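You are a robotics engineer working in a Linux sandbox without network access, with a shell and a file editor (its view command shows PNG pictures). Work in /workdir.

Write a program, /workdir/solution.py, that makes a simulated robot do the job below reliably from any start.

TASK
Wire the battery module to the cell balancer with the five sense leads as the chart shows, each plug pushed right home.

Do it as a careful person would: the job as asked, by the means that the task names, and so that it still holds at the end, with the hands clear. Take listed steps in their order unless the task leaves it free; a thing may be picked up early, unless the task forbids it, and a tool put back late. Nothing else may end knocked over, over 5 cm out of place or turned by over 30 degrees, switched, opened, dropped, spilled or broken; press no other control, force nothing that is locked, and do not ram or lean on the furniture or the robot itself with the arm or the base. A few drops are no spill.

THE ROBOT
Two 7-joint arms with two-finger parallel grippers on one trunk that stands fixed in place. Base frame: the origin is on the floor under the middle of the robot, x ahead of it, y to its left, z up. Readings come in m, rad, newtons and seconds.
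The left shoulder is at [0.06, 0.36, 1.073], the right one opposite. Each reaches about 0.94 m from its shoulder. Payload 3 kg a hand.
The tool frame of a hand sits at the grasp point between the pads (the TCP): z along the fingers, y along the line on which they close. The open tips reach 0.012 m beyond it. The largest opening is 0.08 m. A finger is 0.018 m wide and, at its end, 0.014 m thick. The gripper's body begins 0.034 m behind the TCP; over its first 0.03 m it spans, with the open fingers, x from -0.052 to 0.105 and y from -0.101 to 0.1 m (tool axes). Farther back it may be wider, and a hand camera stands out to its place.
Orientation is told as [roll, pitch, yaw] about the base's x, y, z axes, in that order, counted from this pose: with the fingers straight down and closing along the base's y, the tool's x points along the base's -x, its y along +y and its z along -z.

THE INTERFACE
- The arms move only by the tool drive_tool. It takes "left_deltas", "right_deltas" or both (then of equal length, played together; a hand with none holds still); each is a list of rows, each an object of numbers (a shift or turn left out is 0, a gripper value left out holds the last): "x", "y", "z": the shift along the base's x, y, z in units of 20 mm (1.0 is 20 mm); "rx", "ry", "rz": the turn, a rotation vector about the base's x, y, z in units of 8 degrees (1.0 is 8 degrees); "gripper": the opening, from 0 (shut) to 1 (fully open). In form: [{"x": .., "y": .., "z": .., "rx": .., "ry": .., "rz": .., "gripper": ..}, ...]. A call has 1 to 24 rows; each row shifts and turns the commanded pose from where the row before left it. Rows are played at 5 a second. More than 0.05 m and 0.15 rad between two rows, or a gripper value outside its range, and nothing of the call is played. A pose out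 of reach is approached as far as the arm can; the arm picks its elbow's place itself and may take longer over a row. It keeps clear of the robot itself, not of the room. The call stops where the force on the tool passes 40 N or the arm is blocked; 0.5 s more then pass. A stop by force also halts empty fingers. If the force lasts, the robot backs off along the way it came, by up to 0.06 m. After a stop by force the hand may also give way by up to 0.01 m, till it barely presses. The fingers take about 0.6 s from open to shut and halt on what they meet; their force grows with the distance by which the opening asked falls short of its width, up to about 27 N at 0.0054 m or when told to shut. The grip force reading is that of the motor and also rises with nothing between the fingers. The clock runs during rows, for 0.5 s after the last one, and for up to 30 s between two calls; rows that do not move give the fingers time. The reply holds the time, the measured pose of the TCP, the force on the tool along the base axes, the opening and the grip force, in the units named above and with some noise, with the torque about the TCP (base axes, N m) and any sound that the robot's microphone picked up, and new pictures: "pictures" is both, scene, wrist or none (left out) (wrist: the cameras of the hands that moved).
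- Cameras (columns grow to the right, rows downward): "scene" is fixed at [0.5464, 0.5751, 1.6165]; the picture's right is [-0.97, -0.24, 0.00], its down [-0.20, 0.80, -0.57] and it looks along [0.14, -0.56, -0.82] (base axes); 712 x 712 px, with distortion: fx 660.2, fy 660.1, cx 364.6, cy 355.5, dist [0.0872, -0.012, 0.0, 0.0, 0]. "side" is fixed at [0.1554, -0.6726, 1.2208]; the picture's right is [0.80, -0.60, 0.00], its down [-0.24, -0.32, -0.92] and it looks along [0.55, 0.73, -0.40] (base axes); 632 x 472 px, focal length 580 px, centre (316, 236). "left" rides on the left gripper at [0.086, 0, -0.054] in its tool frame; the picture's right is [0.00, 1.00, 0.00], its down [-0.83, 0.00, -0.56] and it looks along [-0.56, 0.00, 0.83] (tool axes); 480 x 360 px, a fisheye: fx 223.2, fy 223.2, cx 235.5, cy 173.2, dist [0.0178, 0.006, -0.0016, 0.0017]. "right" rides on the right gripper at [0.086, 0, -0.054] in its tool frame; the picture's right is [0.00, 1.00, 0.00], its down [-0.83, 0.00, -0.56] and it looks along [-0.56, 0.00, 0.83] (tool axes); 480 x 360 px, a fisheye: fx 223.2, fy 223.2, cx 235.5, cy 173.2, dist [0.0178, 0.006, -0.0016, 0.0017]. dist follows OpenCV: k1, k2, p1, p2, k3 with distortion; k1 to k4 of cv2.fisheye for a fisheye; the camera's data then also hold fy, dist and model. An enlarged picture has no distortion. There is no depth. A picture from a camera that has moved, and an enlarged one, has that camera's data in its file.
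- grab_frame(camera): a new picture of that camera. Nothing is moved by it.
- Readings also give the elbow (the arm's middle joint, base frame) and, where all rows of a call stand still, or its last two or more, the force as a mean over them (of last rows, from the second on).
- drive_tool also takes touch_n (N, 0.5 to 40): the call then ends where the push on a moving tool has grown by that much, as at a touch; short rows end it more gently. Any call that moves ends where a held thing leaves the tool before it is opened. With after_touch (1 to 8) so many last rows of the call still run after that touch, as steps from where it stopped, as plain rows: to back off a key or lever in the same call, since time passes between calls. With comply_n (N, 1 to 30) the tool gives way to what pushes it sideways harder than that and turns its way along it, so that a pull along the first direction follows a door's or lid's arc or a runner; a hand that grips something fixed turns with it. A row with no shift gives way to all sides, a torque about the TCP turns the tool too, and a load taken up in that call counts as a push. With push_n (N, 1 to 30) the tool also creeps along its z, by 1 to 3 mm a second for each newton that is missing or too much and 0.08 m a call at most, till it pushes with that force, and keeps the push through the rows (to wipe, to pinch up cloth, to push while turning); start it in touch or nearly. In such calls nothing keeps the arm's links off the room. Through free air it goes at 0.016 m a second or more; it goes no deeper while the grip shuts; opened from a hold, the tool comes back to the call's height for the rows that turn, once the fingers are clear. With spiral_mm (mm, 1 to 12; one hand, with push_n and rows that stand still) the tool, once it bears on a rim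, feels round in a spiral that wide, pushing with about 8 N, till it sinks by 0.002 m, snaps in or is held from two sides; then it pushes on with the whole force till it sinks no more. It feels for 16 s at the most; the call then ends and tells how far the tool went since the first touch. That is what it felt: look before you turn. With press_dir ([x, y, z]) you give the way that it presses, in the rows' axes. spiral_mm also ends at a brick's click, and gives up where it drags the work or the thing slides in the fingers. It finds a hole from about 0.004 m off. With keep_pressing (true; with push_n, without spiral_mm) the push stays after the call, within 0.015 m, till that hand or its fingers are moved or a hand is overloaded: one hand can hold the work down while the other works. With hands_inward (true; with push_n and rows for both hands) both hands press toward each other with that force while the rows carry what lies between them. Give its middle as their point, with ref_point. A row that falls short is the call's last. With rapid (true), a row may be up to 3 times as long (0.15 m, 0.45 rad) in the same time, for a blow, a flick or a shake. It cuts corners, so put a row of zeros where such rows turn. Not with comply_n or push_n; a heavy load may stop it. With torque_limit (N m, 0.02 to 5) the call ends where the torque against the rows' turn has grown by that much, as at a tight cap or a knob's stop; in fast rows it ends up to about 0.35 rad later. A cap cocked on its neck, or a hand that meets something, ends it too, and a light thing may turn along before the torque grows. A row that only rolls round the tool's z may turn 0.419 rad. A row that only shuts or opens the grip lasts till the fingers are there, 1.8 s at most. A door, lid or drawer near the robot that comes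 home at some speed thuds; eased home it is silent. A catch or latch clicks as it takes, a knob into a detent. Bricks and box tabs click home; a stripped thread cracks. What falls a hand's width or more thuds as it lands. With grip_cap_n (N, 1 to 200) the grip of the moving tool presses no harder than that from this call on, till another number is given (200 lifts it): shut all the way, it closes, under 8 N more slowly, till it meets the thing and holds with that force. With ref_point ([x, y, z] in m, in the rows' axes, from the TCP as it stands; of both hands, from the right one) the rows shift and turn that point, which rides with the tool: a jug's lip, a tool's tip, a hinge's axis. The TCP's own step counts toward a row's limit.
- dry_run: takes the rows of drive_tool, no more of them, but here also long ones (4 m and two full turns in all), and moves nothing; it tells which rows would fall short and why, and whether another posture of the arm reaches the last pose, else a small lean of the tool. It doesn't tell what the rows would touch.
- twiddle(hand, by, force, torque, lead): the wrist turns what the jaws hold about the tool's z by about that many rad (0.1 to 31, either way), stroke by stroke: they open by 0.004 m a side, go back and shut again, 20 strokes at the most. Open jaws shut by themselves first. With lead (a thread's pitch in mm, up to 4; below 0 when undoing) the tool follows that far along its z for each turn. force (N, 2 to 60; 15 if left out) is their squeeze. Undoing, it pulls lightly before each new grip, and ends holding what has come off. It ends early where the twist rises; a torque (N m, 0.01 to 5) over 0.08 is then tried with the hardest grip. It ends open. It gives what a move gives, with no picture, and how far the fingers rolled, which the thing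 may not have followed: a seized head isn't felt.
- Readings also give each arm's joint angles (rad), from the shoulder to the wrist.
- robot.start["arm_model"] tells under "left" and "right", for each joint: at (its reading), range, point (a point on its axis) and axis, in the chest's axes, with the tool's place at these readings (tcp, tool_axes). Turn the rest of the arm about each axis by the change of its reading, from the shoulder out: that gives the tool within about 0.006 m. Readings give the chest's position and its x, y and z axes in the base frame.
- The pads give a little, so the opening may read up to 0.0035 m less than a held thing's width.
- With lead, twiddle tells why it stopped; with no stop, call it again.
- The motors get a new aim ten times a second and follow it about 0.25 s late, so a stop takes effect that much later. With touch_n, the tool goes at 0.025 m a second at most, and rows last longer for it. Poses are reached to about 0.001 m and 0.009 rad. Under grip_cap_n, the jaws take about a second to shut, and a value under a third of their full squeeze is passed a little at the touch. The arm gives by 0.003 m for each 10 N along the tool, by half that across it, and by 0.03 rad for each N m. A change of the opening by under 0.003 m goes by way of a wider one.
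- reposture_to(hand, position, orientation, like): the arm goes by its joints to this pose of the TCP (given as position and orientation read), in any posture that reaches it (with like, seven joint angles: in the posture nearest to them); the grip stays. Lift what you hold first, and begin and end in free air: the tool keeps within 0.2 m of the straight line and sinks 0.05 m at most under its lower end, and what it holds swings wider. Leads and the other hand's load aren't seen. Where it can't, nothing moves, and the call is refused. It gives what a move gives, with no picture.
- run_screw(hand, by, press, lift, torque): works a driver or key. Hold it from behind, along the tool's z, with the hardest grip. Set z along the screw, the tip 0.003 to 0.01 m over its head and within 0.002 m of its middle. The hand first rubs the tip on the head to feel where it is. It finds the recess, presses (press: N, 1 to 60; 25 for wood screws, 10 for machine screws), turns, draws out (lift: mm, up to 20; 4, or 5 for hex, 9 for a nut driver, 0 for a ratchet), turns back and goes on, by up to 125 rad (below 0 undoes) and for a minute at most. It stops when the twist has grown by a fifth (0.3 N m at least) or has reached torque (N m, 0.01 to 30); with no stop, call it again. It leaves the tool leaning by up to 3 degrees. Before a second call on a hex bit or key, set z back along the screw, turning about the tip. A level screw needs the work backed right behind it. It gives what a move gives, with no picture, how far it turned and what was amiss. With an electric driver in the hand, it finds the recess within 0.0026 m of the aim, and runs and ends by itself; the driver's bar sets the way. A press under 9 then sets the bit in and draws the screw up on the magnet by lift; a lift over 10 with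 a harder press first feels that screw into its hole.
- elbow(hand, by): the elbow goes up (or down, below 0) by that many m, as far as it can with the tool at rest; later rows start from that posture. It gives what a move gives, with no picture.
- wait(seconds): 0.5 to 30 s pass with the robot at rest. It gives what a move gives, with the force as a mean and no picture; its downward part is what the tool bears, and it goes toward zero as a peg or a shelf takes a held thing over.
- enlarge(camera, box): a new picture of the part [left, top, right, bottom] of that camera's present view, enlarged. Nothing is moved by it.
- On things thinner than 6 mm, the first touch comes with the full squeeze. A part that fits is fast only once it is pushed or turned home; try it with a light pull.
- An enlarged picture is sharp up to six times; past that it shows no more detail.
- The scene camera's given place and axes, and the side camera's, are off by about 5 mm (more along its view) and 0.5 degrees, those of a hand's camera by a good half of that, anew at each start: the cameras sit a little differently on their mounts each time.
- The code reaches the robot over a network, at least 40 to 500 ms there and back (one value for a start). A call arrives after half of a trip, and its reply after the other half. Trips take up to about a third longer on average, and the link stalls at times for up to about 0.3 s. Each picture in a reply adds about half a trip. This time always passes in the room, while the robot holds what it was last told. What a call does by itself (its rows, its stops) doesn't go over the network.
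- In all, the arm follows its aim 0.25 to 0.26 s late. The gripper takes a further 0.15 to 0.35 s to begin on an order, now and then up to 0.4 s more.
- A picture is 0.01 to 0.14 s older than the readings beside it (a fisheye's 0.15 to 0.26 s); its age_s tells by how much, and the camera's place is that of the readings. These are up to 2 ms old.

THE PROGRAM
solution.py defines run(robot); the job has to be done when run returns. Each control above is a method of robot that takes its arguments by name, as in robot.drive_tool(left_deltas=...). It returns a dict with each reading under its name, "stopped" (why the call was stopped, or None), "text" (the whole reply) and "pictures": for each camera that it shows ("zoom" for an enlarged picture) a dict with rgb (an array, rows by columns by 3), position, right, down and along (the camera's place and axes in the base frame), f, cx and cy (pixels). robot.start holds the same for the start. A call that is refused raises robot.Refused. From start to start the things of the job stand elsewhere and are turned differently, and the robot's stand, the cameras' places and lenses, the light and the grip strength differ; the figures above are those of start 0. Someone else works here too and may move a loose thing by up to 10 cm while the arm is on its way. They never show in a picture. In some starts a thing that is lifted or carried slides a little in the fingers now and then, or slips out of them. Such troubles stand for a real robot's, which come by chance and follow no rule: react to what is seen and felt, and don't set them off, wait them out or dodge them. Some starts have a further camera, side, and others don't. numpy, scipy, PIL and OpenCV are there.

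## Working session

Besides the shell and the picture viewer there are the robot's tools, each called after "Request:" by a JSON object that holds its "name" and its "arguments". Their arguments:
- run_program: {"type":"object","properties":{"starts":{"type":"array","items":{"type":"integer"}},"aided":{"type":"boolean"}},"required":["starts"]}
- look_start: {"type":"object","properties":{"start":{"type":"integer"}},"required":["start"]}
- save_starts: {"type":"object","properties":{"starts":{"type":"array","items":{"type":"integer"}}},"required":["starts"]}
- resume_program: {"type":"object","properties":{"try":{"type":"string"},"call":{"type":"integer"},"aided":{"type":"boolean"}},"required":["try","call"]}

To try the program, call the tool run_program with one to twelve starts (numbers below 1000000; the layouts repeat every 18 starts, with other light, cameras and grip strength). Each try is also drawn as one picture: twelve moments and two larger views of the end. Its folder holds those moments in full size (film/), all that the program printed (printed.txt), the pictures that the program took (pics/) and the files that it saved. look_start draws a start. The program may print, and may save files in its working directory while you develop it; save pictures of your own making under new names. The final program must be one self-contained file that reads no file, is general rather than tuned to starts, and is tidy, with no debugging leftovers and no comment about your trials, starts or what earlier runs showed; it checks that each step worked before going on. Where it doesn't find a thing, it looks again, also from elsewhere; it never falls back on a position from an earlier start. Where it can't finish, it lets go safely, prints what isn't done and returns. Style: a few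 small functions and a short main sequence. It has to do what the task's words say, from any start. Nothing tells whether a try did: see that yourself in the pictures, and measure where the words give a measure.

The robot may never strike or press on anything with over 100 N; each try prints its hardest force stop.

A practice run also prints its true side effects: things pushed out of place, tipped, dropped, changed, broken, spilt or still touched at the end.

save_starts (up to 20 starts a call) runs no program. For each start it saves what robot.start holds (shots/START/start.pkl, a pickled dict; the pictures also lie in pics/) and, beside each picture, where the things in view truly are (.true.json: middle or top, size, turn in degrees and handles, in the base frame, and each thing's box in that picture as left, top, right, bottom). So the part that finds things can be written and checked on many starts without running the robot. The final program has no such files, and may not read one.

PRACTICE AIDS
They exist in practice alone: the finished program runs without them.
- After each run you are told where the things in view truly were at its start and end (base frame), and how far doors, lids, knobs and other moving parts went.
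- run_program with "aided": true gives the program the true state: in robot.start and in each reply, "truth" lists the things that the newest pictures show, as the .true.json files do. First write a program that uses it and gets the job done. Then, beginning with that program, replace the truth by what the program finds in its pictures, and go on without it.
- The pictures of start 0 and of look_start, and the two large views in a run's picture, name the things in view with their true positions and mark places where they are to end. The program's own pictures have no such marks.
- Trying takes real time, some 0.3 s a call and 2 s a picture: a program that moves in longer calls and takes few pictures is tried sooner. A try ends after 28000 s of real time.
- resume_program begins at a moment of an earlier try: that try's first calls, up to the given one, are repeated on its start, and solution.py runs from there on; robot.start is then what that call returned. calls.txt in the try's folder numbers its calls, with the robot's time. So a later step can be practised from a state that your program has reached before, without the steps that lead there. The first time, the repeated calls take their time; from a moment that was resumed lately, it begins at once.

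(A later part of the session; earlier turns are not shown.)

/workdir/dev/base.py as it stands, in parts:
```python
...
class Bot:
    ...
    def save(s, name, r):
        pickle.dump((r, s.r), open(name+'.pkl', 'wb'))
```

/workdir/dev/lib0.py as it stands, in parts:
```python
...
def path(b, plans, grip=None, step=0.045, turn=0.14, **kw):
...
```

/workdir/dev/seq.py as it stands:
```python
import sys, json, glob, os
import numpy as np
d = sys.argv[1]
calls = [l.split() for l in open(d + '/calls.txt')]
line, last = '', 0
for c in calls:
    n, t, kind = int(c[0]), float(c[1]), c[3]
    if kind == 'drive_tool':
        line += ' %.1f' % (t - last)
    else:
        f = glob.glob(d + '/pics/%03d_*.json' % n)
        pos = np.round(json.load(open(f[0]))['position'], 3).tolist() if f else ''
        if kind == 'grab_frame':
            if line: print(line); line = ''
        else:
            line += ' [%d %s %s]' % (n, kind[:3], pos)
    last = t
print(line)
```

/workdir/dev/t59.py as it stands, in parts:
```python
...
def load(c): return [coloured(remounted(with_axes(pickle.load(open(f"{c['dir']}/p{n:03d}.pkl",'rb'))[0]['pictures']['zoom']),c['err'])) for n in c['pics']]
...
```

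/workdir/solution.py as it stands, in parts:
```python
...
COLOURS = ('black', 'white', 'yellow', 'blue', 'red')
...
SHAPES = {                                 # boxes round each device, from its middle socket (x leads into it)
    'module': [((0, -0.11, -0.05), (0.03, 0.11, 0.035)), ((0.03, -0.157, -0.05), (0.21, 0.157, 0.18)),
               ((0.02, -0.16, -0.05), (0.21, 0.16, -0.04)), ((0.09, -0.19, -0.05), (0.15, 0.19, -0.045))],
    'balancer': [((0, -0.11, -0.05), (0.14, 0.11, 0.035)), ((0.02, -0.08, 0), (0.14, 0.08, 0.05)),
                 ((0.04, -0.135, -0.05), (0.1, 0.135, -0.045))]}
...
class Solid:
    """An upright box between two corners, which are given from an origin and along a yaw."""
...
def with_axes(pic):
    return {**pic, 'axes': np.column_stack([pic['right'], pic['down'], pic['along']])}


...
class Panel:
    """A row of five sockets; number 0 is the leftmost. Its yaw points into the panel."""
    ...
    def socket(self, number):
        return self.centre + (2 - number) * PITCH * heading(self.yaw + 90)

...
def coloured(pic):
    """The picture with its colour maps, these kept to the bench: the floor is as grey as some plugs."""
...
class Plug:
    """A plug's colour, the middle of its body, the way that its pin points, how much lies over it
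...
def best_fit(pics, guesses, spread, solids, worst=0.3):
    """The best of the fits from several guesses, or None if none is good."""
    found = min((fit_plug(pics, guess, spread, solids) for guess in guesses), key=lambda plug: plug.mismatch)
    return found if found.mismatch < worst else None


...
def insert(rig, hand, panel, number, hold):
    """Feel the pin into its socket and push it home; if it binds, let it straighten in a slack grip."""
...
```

```bash
cd /workdir; for f in runs/02[1-9]*/log.txt runs/03[1-5]*/log.txt; do if grep -q PRESSED $f; then echo $f; grep "# gaps\|PRESSED" $f | tr -d "'" | cut -c3-90 | tail -7 | paste -sd'|' | cut -c1-420; fi; done | tail -40
```

```text
runs/024_start330/log.txt
gaps {b0: -0.1, b1: 0.5, b2: 0.0, b4: 1.0}|gaps {m1: -0.2, m2: 0.0, m3: 0.0, m4: 14.2}|PRESSED (module, 4) False|gaps {b0: -0.1, b1: 0.3, b2: 0.2, b3: 0.0}|gaps {m0: -0.1, m1: 0.0, m2: 0.1, m3: 0.1}|gaps {b0: -0.1, b1: 0.4, b2: -0.0, b3: 0.1, b4: 0.1}|gaps {m0: -0.0, m1: -0.0, m2: 0.1, m3: 0.0, m4: 0.3}
runs/024_start331/log.txt
gaps {b0: -0.2, b1: 0.6, b2: -0.0, b3: 0.1, b4: 0.7}|gaps {m0: -0.1, m1: 0.0, m2: 0.3, m3: -0.0, m4: 0.4}|PRESSED (balancer, 4) True|gaps {b0: -0.1, b1: 0.9, b2: -0.0, b3: 0.2, b4: 0.2}|gaps {m0: -0.0, m1: 0.1, m2: 0.2, m3: -0.0, m4: 0.2}
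runs/025_start336/log.txt
PRESSED (balancer, 1) True|PRESSED (balancer, 0) True|PRESSED (balancer, 3) True|gaps {b0: -0.1, b1: 0.3, b2: 0.1, b3: -0.0, b4: 0.3}|gaps {m0: -0.4, m1: -0.0, m2: 0.0, m3: 1.8, m4: 0.1}|gaps {b0: -0.1, b1: 0.7, b2: 0.1, b3: -0.0, b4: 0.2}|gaps {m0: -0.2, m1: -0.0, m2: 0.0, m3: 0.0, m4: 0.2}
runs/025_start337/log.txt
gaps {b0: 0.1, b1: 0.4, b2: 0.2, b3: -0.0, b4: -0.1}|gaps {m0: -0.3, m1: 0.1, m2: 0.1, m3: 0.8, m4: -0.0}|PRESSED (module, 3) True|gaps {b0: -0.0, b1: 0.4, b2: 0.3, b3: 0.0, b4: -0.1}|gaps {m0: -0.0, m1: 0.3, m2: -0.0, m3: 0.1, m4: 0.1}
runs/025_start341/log.txt
gaps {b0: 0.0, b1: 0.9, b2: -0.0, b3: -0.1, b4: 0.2}|gaps {m0: 0.3, m1: 0.1, m2: 0.1, m3: -0.0, m4: -0.1}|PRESSED (balancer, 1) True|gaps {b0: -0.0, b1: 0.7, b2: 0.0, b3: -0.1, b4: 0.3}|gaps {m0: 0.3, m1: -0.0, m2: 0.1, m3: 0.0, m4: -0.2}
runs/025_start343/log.txt
gaps {b0: -0.1, b1: 0.8, b2: 0.1, b3: -0.0, b4: 0.0}|gaps {m0: -0.2, m1: 0.1, m2: 0.3, m3: -0.0, m4: 0.1}|PRESSED (balancer, 1) True|gaps {b0: -0.3, b1: 0.4, b2: 0.1, b3: -0.0, b4: 0.1}|gaps {m0: -0.4, m1: 0.0, m2: 0.0, m3: -0.0, m4: 0.1}
runs/026_start347/log.txt
gaps {b0: 0.1, b1: 0.1, b2: 0.3, b3: -0.3, b4: -0.0}|gaps {m0: 0.0, m1: -0.2, m2: -0.0, m3: 0.8, m4: 1.1}|PRESSED (module, 4) True|PRESSED (module, 3) True|gaps {b0: 0.1, b1: 0.0, b2: 0.3, b3: -0.3, b4: -0.0}|gaps {m0: 0.3, m1: -0.1, m2: 0.1, m3: -0.0, m4: 0.2}
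runs/026_start348/log.txt
gaps {m0: 0.1, m1: 0.2, m2: -0.0, m3: 13.4, m4: -0.1}|PRESSED (balancer, 3) True|PRESSED (module, 3) False|gaps {b0: 0.2, b1: 0.1, b2: -0.0, b3: -0.2, b4: 0.0}|gaps {m0: -0.0, m1: 0.1, m2: 0.0, m4: 0.1}|gaps {b0: 0.0, b1: 0.4, b2: -0.0, b3: -0.3, b4: 0.0}|gaps {m0: 0.0, m1: 0.1, m2: -0.0, m3: 0.4, m4: -0.1}
runs/026_start349/log.txt
gaps {b0: 1.2, b1: 0.2, b2: -0.1, b3: -0.1, b4: 0.2}|gaps {m0: 0.1, m1: 0.2, m2: 0.2, m3: -0.2, m4: -0.0}|PRESSED (balancer, 0) True|gaps {b0: -0.1, b1: 0.0, b2: -0.0, b3: 0.1, b4: 0.2}|gaps {m0: 0.1, m1: 0.4, m2: 0.3, m3: -0.0, m4: -0.1}
runs/026_start351/log.txt
gaps {m1: 0.0, m2: 0.0, m3: -0.2, m4: 0.0}|gaps {b1: 0.2, b2: 0.1, b3: -0.4, b4: 0.0}|gaps {m1: 0.3, m2: 0.0, m3: -0.0, m4: 0.1}|gaps {b1: 0.2, b2: 0.0, b3: -0.3, b4: 0.1}|gaps {m1: 0.2, m2: 0.0, m3: -0.1, m4: 0.1}|gaps {b1: 0.2, b2: 0.1, b3: -0.2, b4: 0.0}|gaps {m0: 0.2, m1: 0.4, m2: -0.0, m3: -0.2, m4: 0.0}
runs/027_start351/log.txt
gaps {m0: 0.0, m1: -0.1, m3: 0.7, m4: 0.3}|gaps {b0: 0.3, b1: 0.4, b3: 0.0, b4: -0.0}|gaps {m0: -0.2, m1: 0.0, m3: 0.7, m4: 0.2}|gaps {b0: 0.3, b1: 0.3, b3: 0.0, b4: -0.1}|gaps {m0: -0.0, m1: 0.0, m3: 0.8, m4: 0.4}|gaps {b0: 0.2, b1: 0.3, b2: 0.2, b3: -0.0, b4: -0.1}|gaps {m0: -0.1, m1: 0.0, m3: 0.7, m4: 0.3}
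runs/028_start358/log.txt
gaps {m0: -0.2, m2: 0.0, m3: 0.1, m4: 1.0}|PRESSED (balancer, 4) False|gaps {b0: -0.1, b2: 0.4, b3: 0.0, b4: 0.0}|gaps {m0: -0.1, m2: 0.1, m3: 0.0, m4: 0.7}|PRESSED (module, 4) True|gaps {b0: -0.1, b2: 0.4, b3: 0.0, b4: 0.0}|gaps {m0: 0.0, m2: 0.1, m3: -0.0, m4: 0.1}
runs/029_start312/log.txt
gaps {b0: 0.1, b1: 2.0, b2: -0.0, b3: -0.1, b4: 0.2}|gaps {m0: 0.1, m1: 0.2, m2: 0.1, m3: -0.0, m4: -0.0}|PRESSED (balancer, 1) True|gaps {b0: 0.1, b1: 0.2, b2: -0.0, b3: -0.1, b4: 0.2}|gaps {m0: 0.3, m1: 0.2, m2: -0.0, m3: -0.0, m4: 0.0}
runs/029_start314/log.txt
gaps {b0: -0.0, b1: 0.8, b2: -0.0, b3: 0.1, b4: 0.2}|gaps {m0: -0.2, m1: 0.0, m2: 0.0, m3: -0.0, m4: 0.2}|PRESSED (balancer, 1) True|gaps {b0: 0.0, b1: 0.3, b2: -0.0, b3: -0.0, b4: 0.2}|gaps {m0: -0.2, m1: -0.0, m2: 0.0, m3: 0.1, m4: 0.3}
runs/029_start344/log.txt
gaps {b0: -0.2, b1: 0.8, b2: -0.0, b3: 0.0, b4: 0.3}|gaps {m0: 0.0, m1: -0.0, m2: 0.1, m3: -0.0, m4: 0.2}|PRESSED (balancer, 1) True|gaps {b0: -0.2, b1: 0.9, b2: -0.0, b3: 0.1, b4: 0.2}|gaps {m0: -0.0, m1: -0.1, m2: 0.2, m3: 0.1, m4: 0.4}
runs/034_start413/log.txt
PRESSED (module, 2) False|gaps {b0: -0.4, b1: 0.8, b2: 0.6, b3: -0.0, b4: 0.2}|gaps {m0: 1.9, m1: 0.6, m2: 0.5, m3: -0.1, m4: -0.4}|PRESSED (balancer, 1) True|PRESSED (module, 0) True|gaps {b0: -0.4, b1: 0.6, b2: 0.6, b3: -0.0, b4: 0.0}|gaps {m0: -0.0, m1: 0.4, m2: 1.1, m3: 0.1, m4: -0.1}
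runs/034_start422/log.txt
gaps {b0: -0.1, b1: 0.9, b2: -0.0, b3: 0.0, b4: 0.4}|gaps {m0: -0.2, m1: 0.0, m2: 0.2, m3: -0.0, m4: 0.3}|PRESSED (balancer, 1) True|gaps {b0: -0.1, b1: 0.7, b2: -0.0, b3: 0.0, b4: 0.5}|gaps {m0: -0.2, m1: 0.1, m2: 0.2, m3: -0.0, m4: 0.1}
runs/035_start433/log.txt
gaps {b0: -0.2, b1: 0.9, b2: -0.0, b3: 0.0, b4: 0.2}|gaps {m0: -0.2, m1: 0.2, m2: 0.2, m3: 0.1, m4: -0.0}|PRESSED (balancer, 1) True|gaps {b0: -0.3, b1: 0.9, b2: -0.0, b3: 0.0, b4: 0.0}|gaps {m0: -0.2, m1: -0.0, m2: 0.1, m3: 0.1, m4: 0.1}
runs/035_start439/log.txt
gaps {b0: 0.0, b1: 0.8, b2: -0.0, b3: -0.0, b4: 0.6}|gaps {m0: -0.0, m1: 0.0, m2: 0.1, m3: -0.0, m4: 0.2}|PRESSED (balancer, 1) True|gaps {b0: 0.1, b1: 0.8, b2: -0.0, b3: -0.0, b4: 0.6}|gaps {m0: -0.1, m1: 0.3, m2: 0.1, m3: -0.0, m4: 0.3}
runs/035_start440/log.txt
gaps {b0: -0.5, b1: 0.9, b2: -0.0, b3: 0.0, b4: 0.3}|gaps {m0: -0.3, m1: 0.2, m2: 0.2, m3: -0.0, m4: 0.1}|PRESSED (balancer, 1) True|gaps {b0: -0.4, b1: 0.9, b2: -0.0, b3: 0.1, b4: 0.3}|gaps {m0: -0.4, m1: 0.0, m2: 0.2, m3: -0.0, m4: 0.0}
```

```bash
cd /workdir; cat > dev/t72.py <<'EOF'
import sys, json, numpy as np
sys.path.insert(0,'/workdir')
from solution import *
from PIL import Image
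for f,ym in (('runs/037_start618/pics/452_zoom',.325),('runs/037_start618/pics/467_zoom',.325),('runs/037_start623/pics/365_zoom',.275)):
    pic=json.load(open(f+'.json')); pic={k:(np.array(v) if isinstance(v,list) else v) for k,v in pic.items()}
    pic['rgb']=np.array(Image.open(f+'.png').convert('RGB')); pic=coloured(with_axes(pic))
    pic['maps']['black'] = np.maximum(pic['maps']['black'], pic['maps']['white'])
    panel=Panel(np.array([0.773,ym,0.79]),0)
    for it in range(3):
        dev=[Solid(panel.centre,0,*b) for b in SHAPES['module']]
        xs=[]
        for n in range(5):
            seated=Plug(COLOURS[n],panel.socket(n)-[0.015,0,0],0)
            seen=best_fit([pic],[replace(seated,roll=r) for r in (0,60,-60)],[0.005,0.002,0.0002,1,1,20],dev,worst=0.6)
            xs.append(seen.centre-seated.centre)
        xs=np.array(xs); panel=Panel(panel.centre+np.median(xs,0)*[1,1,0],0)
    print(f,panel.centre.round(4),(-(xs[:,0]-np.median(xs[:,0]))*1e3).round(2))
EOF
python3 dev/t72.py
```

```text
runs/037_start618/pics/452_zoom [0.7712 0.3258 0.79  ] [-0.16 -0.    0.13  0.15 -0.35]
runs/037_start618/pics/467_zoom [0.7712 0.3255 0.79  ] [-0.41  0.11 -0.    0.12 -0.28]
runs/037_start623/pics/365_zoom [0.7785 0.2758 0.79  ] [-1.21 -0.   -0.04  0.05  0.65]
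```

```bash
cd /workdir; python3 dev/seq.py runs/037_start616 | sed -E 's/\[[0-9]+ enl[^]]*\]+/E/g' | cut -c1-150 | awk '{print NR": "$0}' | awk 'NF>6' | cut -c1-130; cat > dev/t73.py <<'EOF'
import sys, json, glob, numpy as np
from PIL import Image, ImageDraw
d=sys.argv[1]; lo,hi=int(sys.argv[2]),int(sys.argv[3])
fs=sorted(glob.glob(d+'/pics/*_zoom.png'),key=lambda f:int(f.split('/')[-1].split('_')[0]))
allf=sorted(glob.glob(d+'/pics/*.png'),key=lambda f:int(f.split('/')[-1].split('_')[0]))
pick=[]
for i,f in enumerate(allf):
    n=int(f.split('/')[-1].split('_')[0])
    if 'zoom' in f and 'zoom' in allf[i-1] and 'zoom' not in allf[i-2] and lo<=n<=hi: pick.append((n,f))
S=170;C=9
o=Image.new('RGB',(S*C,S*((len(pick)+C-1)//C)))
for k,(n,f) in enumerate(pick):
    im=Image.open(f).convert('RGB').resize((S,S)); p=json.load(open(f[:-3]+'json'))['position']
    ImageDraw.Draw(im).text((2,2),f'{n} {p[0]:.2f} {p[1]:.2f}',fill=(255,0,255))
    o.paste(im,(S*(k%C),S*(k//C)))
o.save('view/a.png');print(len(pick))
EOF
python3 dev/t73.py runs/037_start616 0 1000
```

```text
2:  2.3 E E 2.6 E E 2.1 E E 3.6 E 2.2 2.2
3:  4.2 E 2.2 E 2.6 1.0 1.3 2.6 1.3 1.2 3.7 1.4 1.6 1.1 3.4
4:  4.4 E 2.1 E 2.5 1.0 1.3 4.1 1.3 0.8 5.6 1.2 2.4 1.4 1.2 3.8 1.4 1.5 1.0 3.5
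7:  6.7 E 2.7 E 4.6 1.0 1.3 2.6 1.4 1.2 3.7 1.4 1.5 1.0 3.6 2.0
10:  5.0 E 2.2 E 2.5 1.0 1.4 3.0 1.6 1.2 4.8 1.4 1.6 1.1 3.6 2.0
13:  5.3 E 3.5 E 4.9 1.0 1.3 2.4 1.3 1.4 5.5 0.8 2.5 6.3 1.3 1.3 1.1 4.0 [136 rep ] 2.2 2.1
15:  6.5 E 2.1 E 2.6 1.1 1.3 2.8 1.3 1.2 2.2 3.7 E 2.1 4.7 1.6 1.1 5.4 1.6
18:  6.1 E 2.8 E 3.7 1.0 1.4 3.0 1.3 1.2 4.5 E 2.1 7.2 1.2 1.1 4.8 2.0
20:  7.2 E 2.8 E 3.9 1.0 1.1 1.3 1.8 1.3 1.3 5.4 1.4 E 2.3 6.3 1.5 1.0 4.1 2.0
22:  6.7 E 2.7 E 3.4 1.0 1.3 2.3 1.3 1.2 3.6 E 2.2 10.7 1.3 1.2 2.0 4.3
24:  5.8 3.6 E 2.8 E 2.3 1.2 2.0 2.0 3.5
25:  5.0 E 2.8 E 3.1 1.1 1.3 2.2 1.3 1.3 3.6 E 2.1 6.6 1.2 1.1 4.2
28:  6.1 E 2.7 E 2.1 1.0 2.0 4.0
31:  5.1 E 2.7 E 3.4 1.1 1.3 3.5 1.4 1.2 3.9 1.4 1.6 1.0 4.0 2.0
34:  4.7 E 2.8 E 3.4 1.0 2.7 2.0
37:  4.1 E 2.7 E 3.1 1.1 1.3 1.8 1.3 1.3 3.9 1.4 1.5 1.2 2.0 3.5
40:  5.6 E 2.7 E 3.5 1.0 1.3 2.5 1.3 1.2 3.8 E 2.1 5.9 1.3 1.1 4.5 2.0
43:  5.2 E 2.7 E 3.6 1.0 1.3 1.7 1.3 1.3 3.7 E 2.1 6.2 1.0 1.0 4.3 2.0
45:  7.7 E 2.7 E 3.1 1.0 1.4 3.4 1.3 1.2 3.7 E 2.3 6.6 1.2 1.2 2.1 4.6
48:  3.5 E 2.7 E 3.7 1.0 1.4 3.4 1.3 1.4 2.8 E 2.2 7.8 1.0 1.0 2.2 5.3
51:  4.6 E 2.7 E 2.5 1.0 2.7 E 6.0 E 5.3 1.8 1.2 1.4 1.2 3.5 4.2
52:  4.1 E 2.7 E 3.2 1.0 1.3 3.0 1.3 1.3 2.8 E 2.1 5.2 1.2 1.1 4.2
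53:  3.8 3.0 E 2.7 E 2.8 1.0 3.9 1.8 2.7
54:  3.7 3.0 E 2.7 E 2.5 1.1 3.9 1.8 2.6
55:  3.2 3.0 E 2.8 E 4.2 1.1 1.3 3.0 1.2 0.8 1.3 1.0 1.6 1.3 0.8 1.3 1.6 1.2 1.1 4.7 1.8 3.2
58:  4.4 E 2.8 E 2.5 1.0 5.1 2.0
61:  4.2 E 3.5 E 3.9 1.4 5.6 1.0 0.8 1.5 0.9 2.0 1.7 0.8 1.3 1.7 1.2 1.0 5.7 1.0 2.1
63:  5.5 3.2 E 2.8 E 2.3 1.0 3.7 1.8 3.1
64:  3.9 1.8 1.3 2.2 2.2 5.5 5.4 4.8 6.1 1.6 1.4 1.2 1.0 3.7 E 6.3 3.8 E 5.1 3.4
67:  4.5 E 2.8 E 3.6 1.4 2.7 1.3 1.2 6.0 1.4 1.2 1.0 5.5 2.6 2.1
69:  6.0 E 2.7 E 3.6 1.0 1.4 3.1 1.3 1.2 6.0 2.1 1.7 1.3 1.0 5.4 2.6 2.1
72:  4.4 E 2.7 E 3.3 1.0 1.3 1.5 1.2 0.9 1.4 0.9 2.1 1.2 0.9 1.9 1.4 1.0 1.2 6.2 2.5 1.8 1.2 1.0 5.4 2.6 2.1
73:  7.0 E 2.8 E 5.0 1.0 5.4 2.4
74:  6.7 E 2.7 E 6.5 1.1 1.3 2.0 1.3 1.2 4.3 1.4 1.2 1.1 5.5 2.4
77:  5.8 E 2.8 E 3.6 1.0 1.3 3.6 1.3 1.2 5.5 2.4 E 2.3 6.9 1.2 1.1 4.1 2.0
78:  4.8 E 2.8 E 3.4 1.4 4.1 1.4 1.2 2.9 5.4 4.2 1.6 1.3 1.1 5.5 3.4 2.9
79:  5.1 E 2.7 E 3.5 1.1 1.3 2.0 1.3 1.3 3.8 E 2.1 6.9 1.5 1.0 5.5 2.6 E 4.8 E 4.0 5.3 1.8 1.2 2.2 2.1 1.0 5.5 2.4 E 3.5 3.7 E 2.7
37
```

View /workdir/view/a.png

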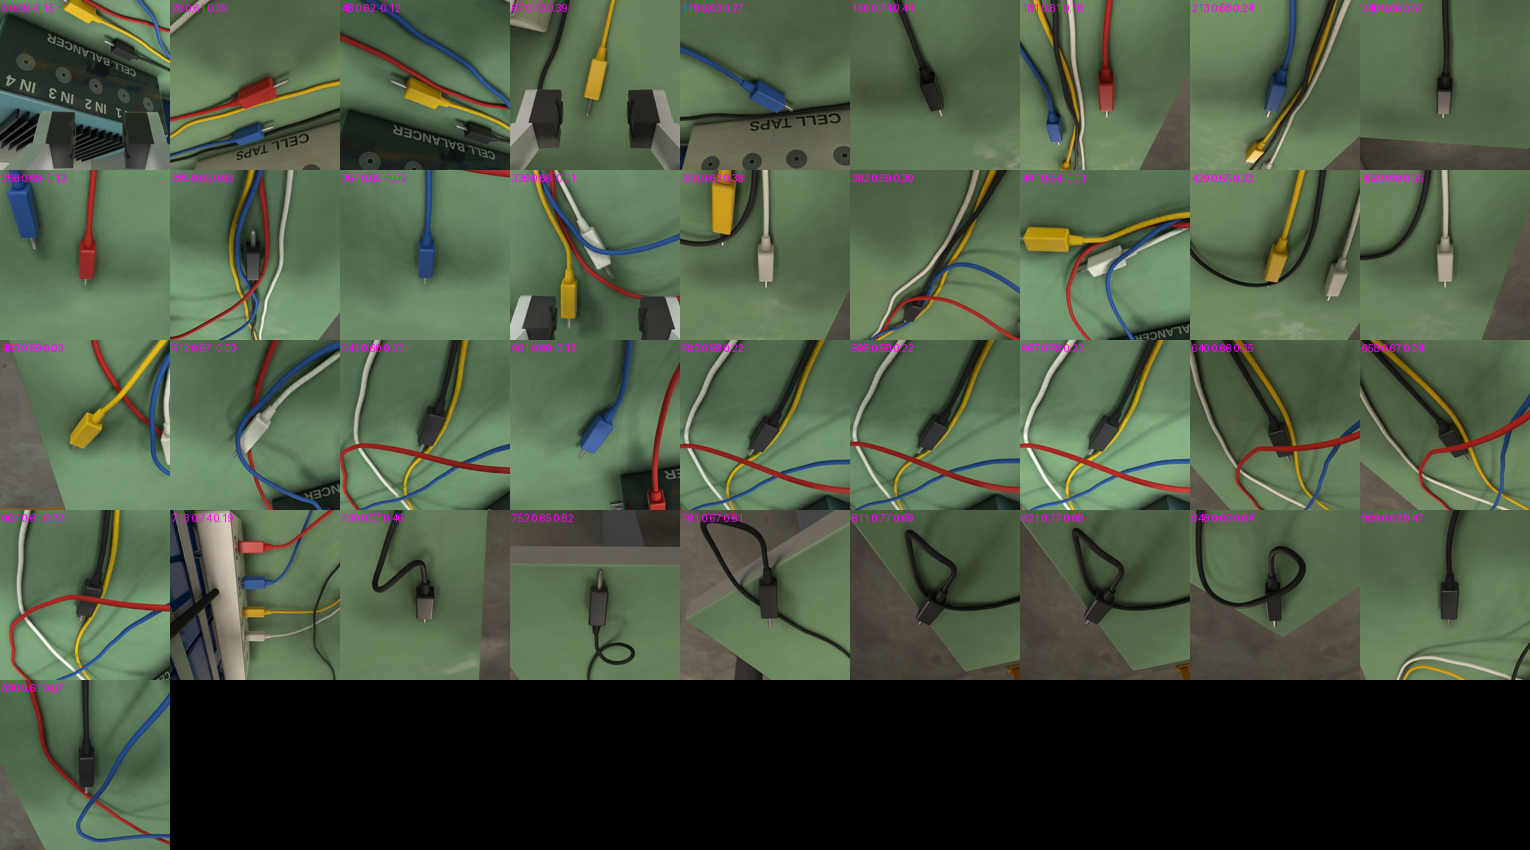

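```bash
cd /workdir; cmp solution.py runs/036_start600/solution.py && cmp solution.py runs/037_start623/solution.py && echo same; grep -n "open(\|pickle\|truth\|NOTE\|Spy\|print(" solution.py; awk 'length>120' solution.py | wc -l; python3 -m pyflakes solution.py 2>&1 | head
```

```text
same
1241:        print('Stopped:', trouble)
1245:    print('Not plugged right home: ' + ', '.join(undone) if undone else 'All five leads are plugged in.')
0
python3.13: No module named pyflakes
```

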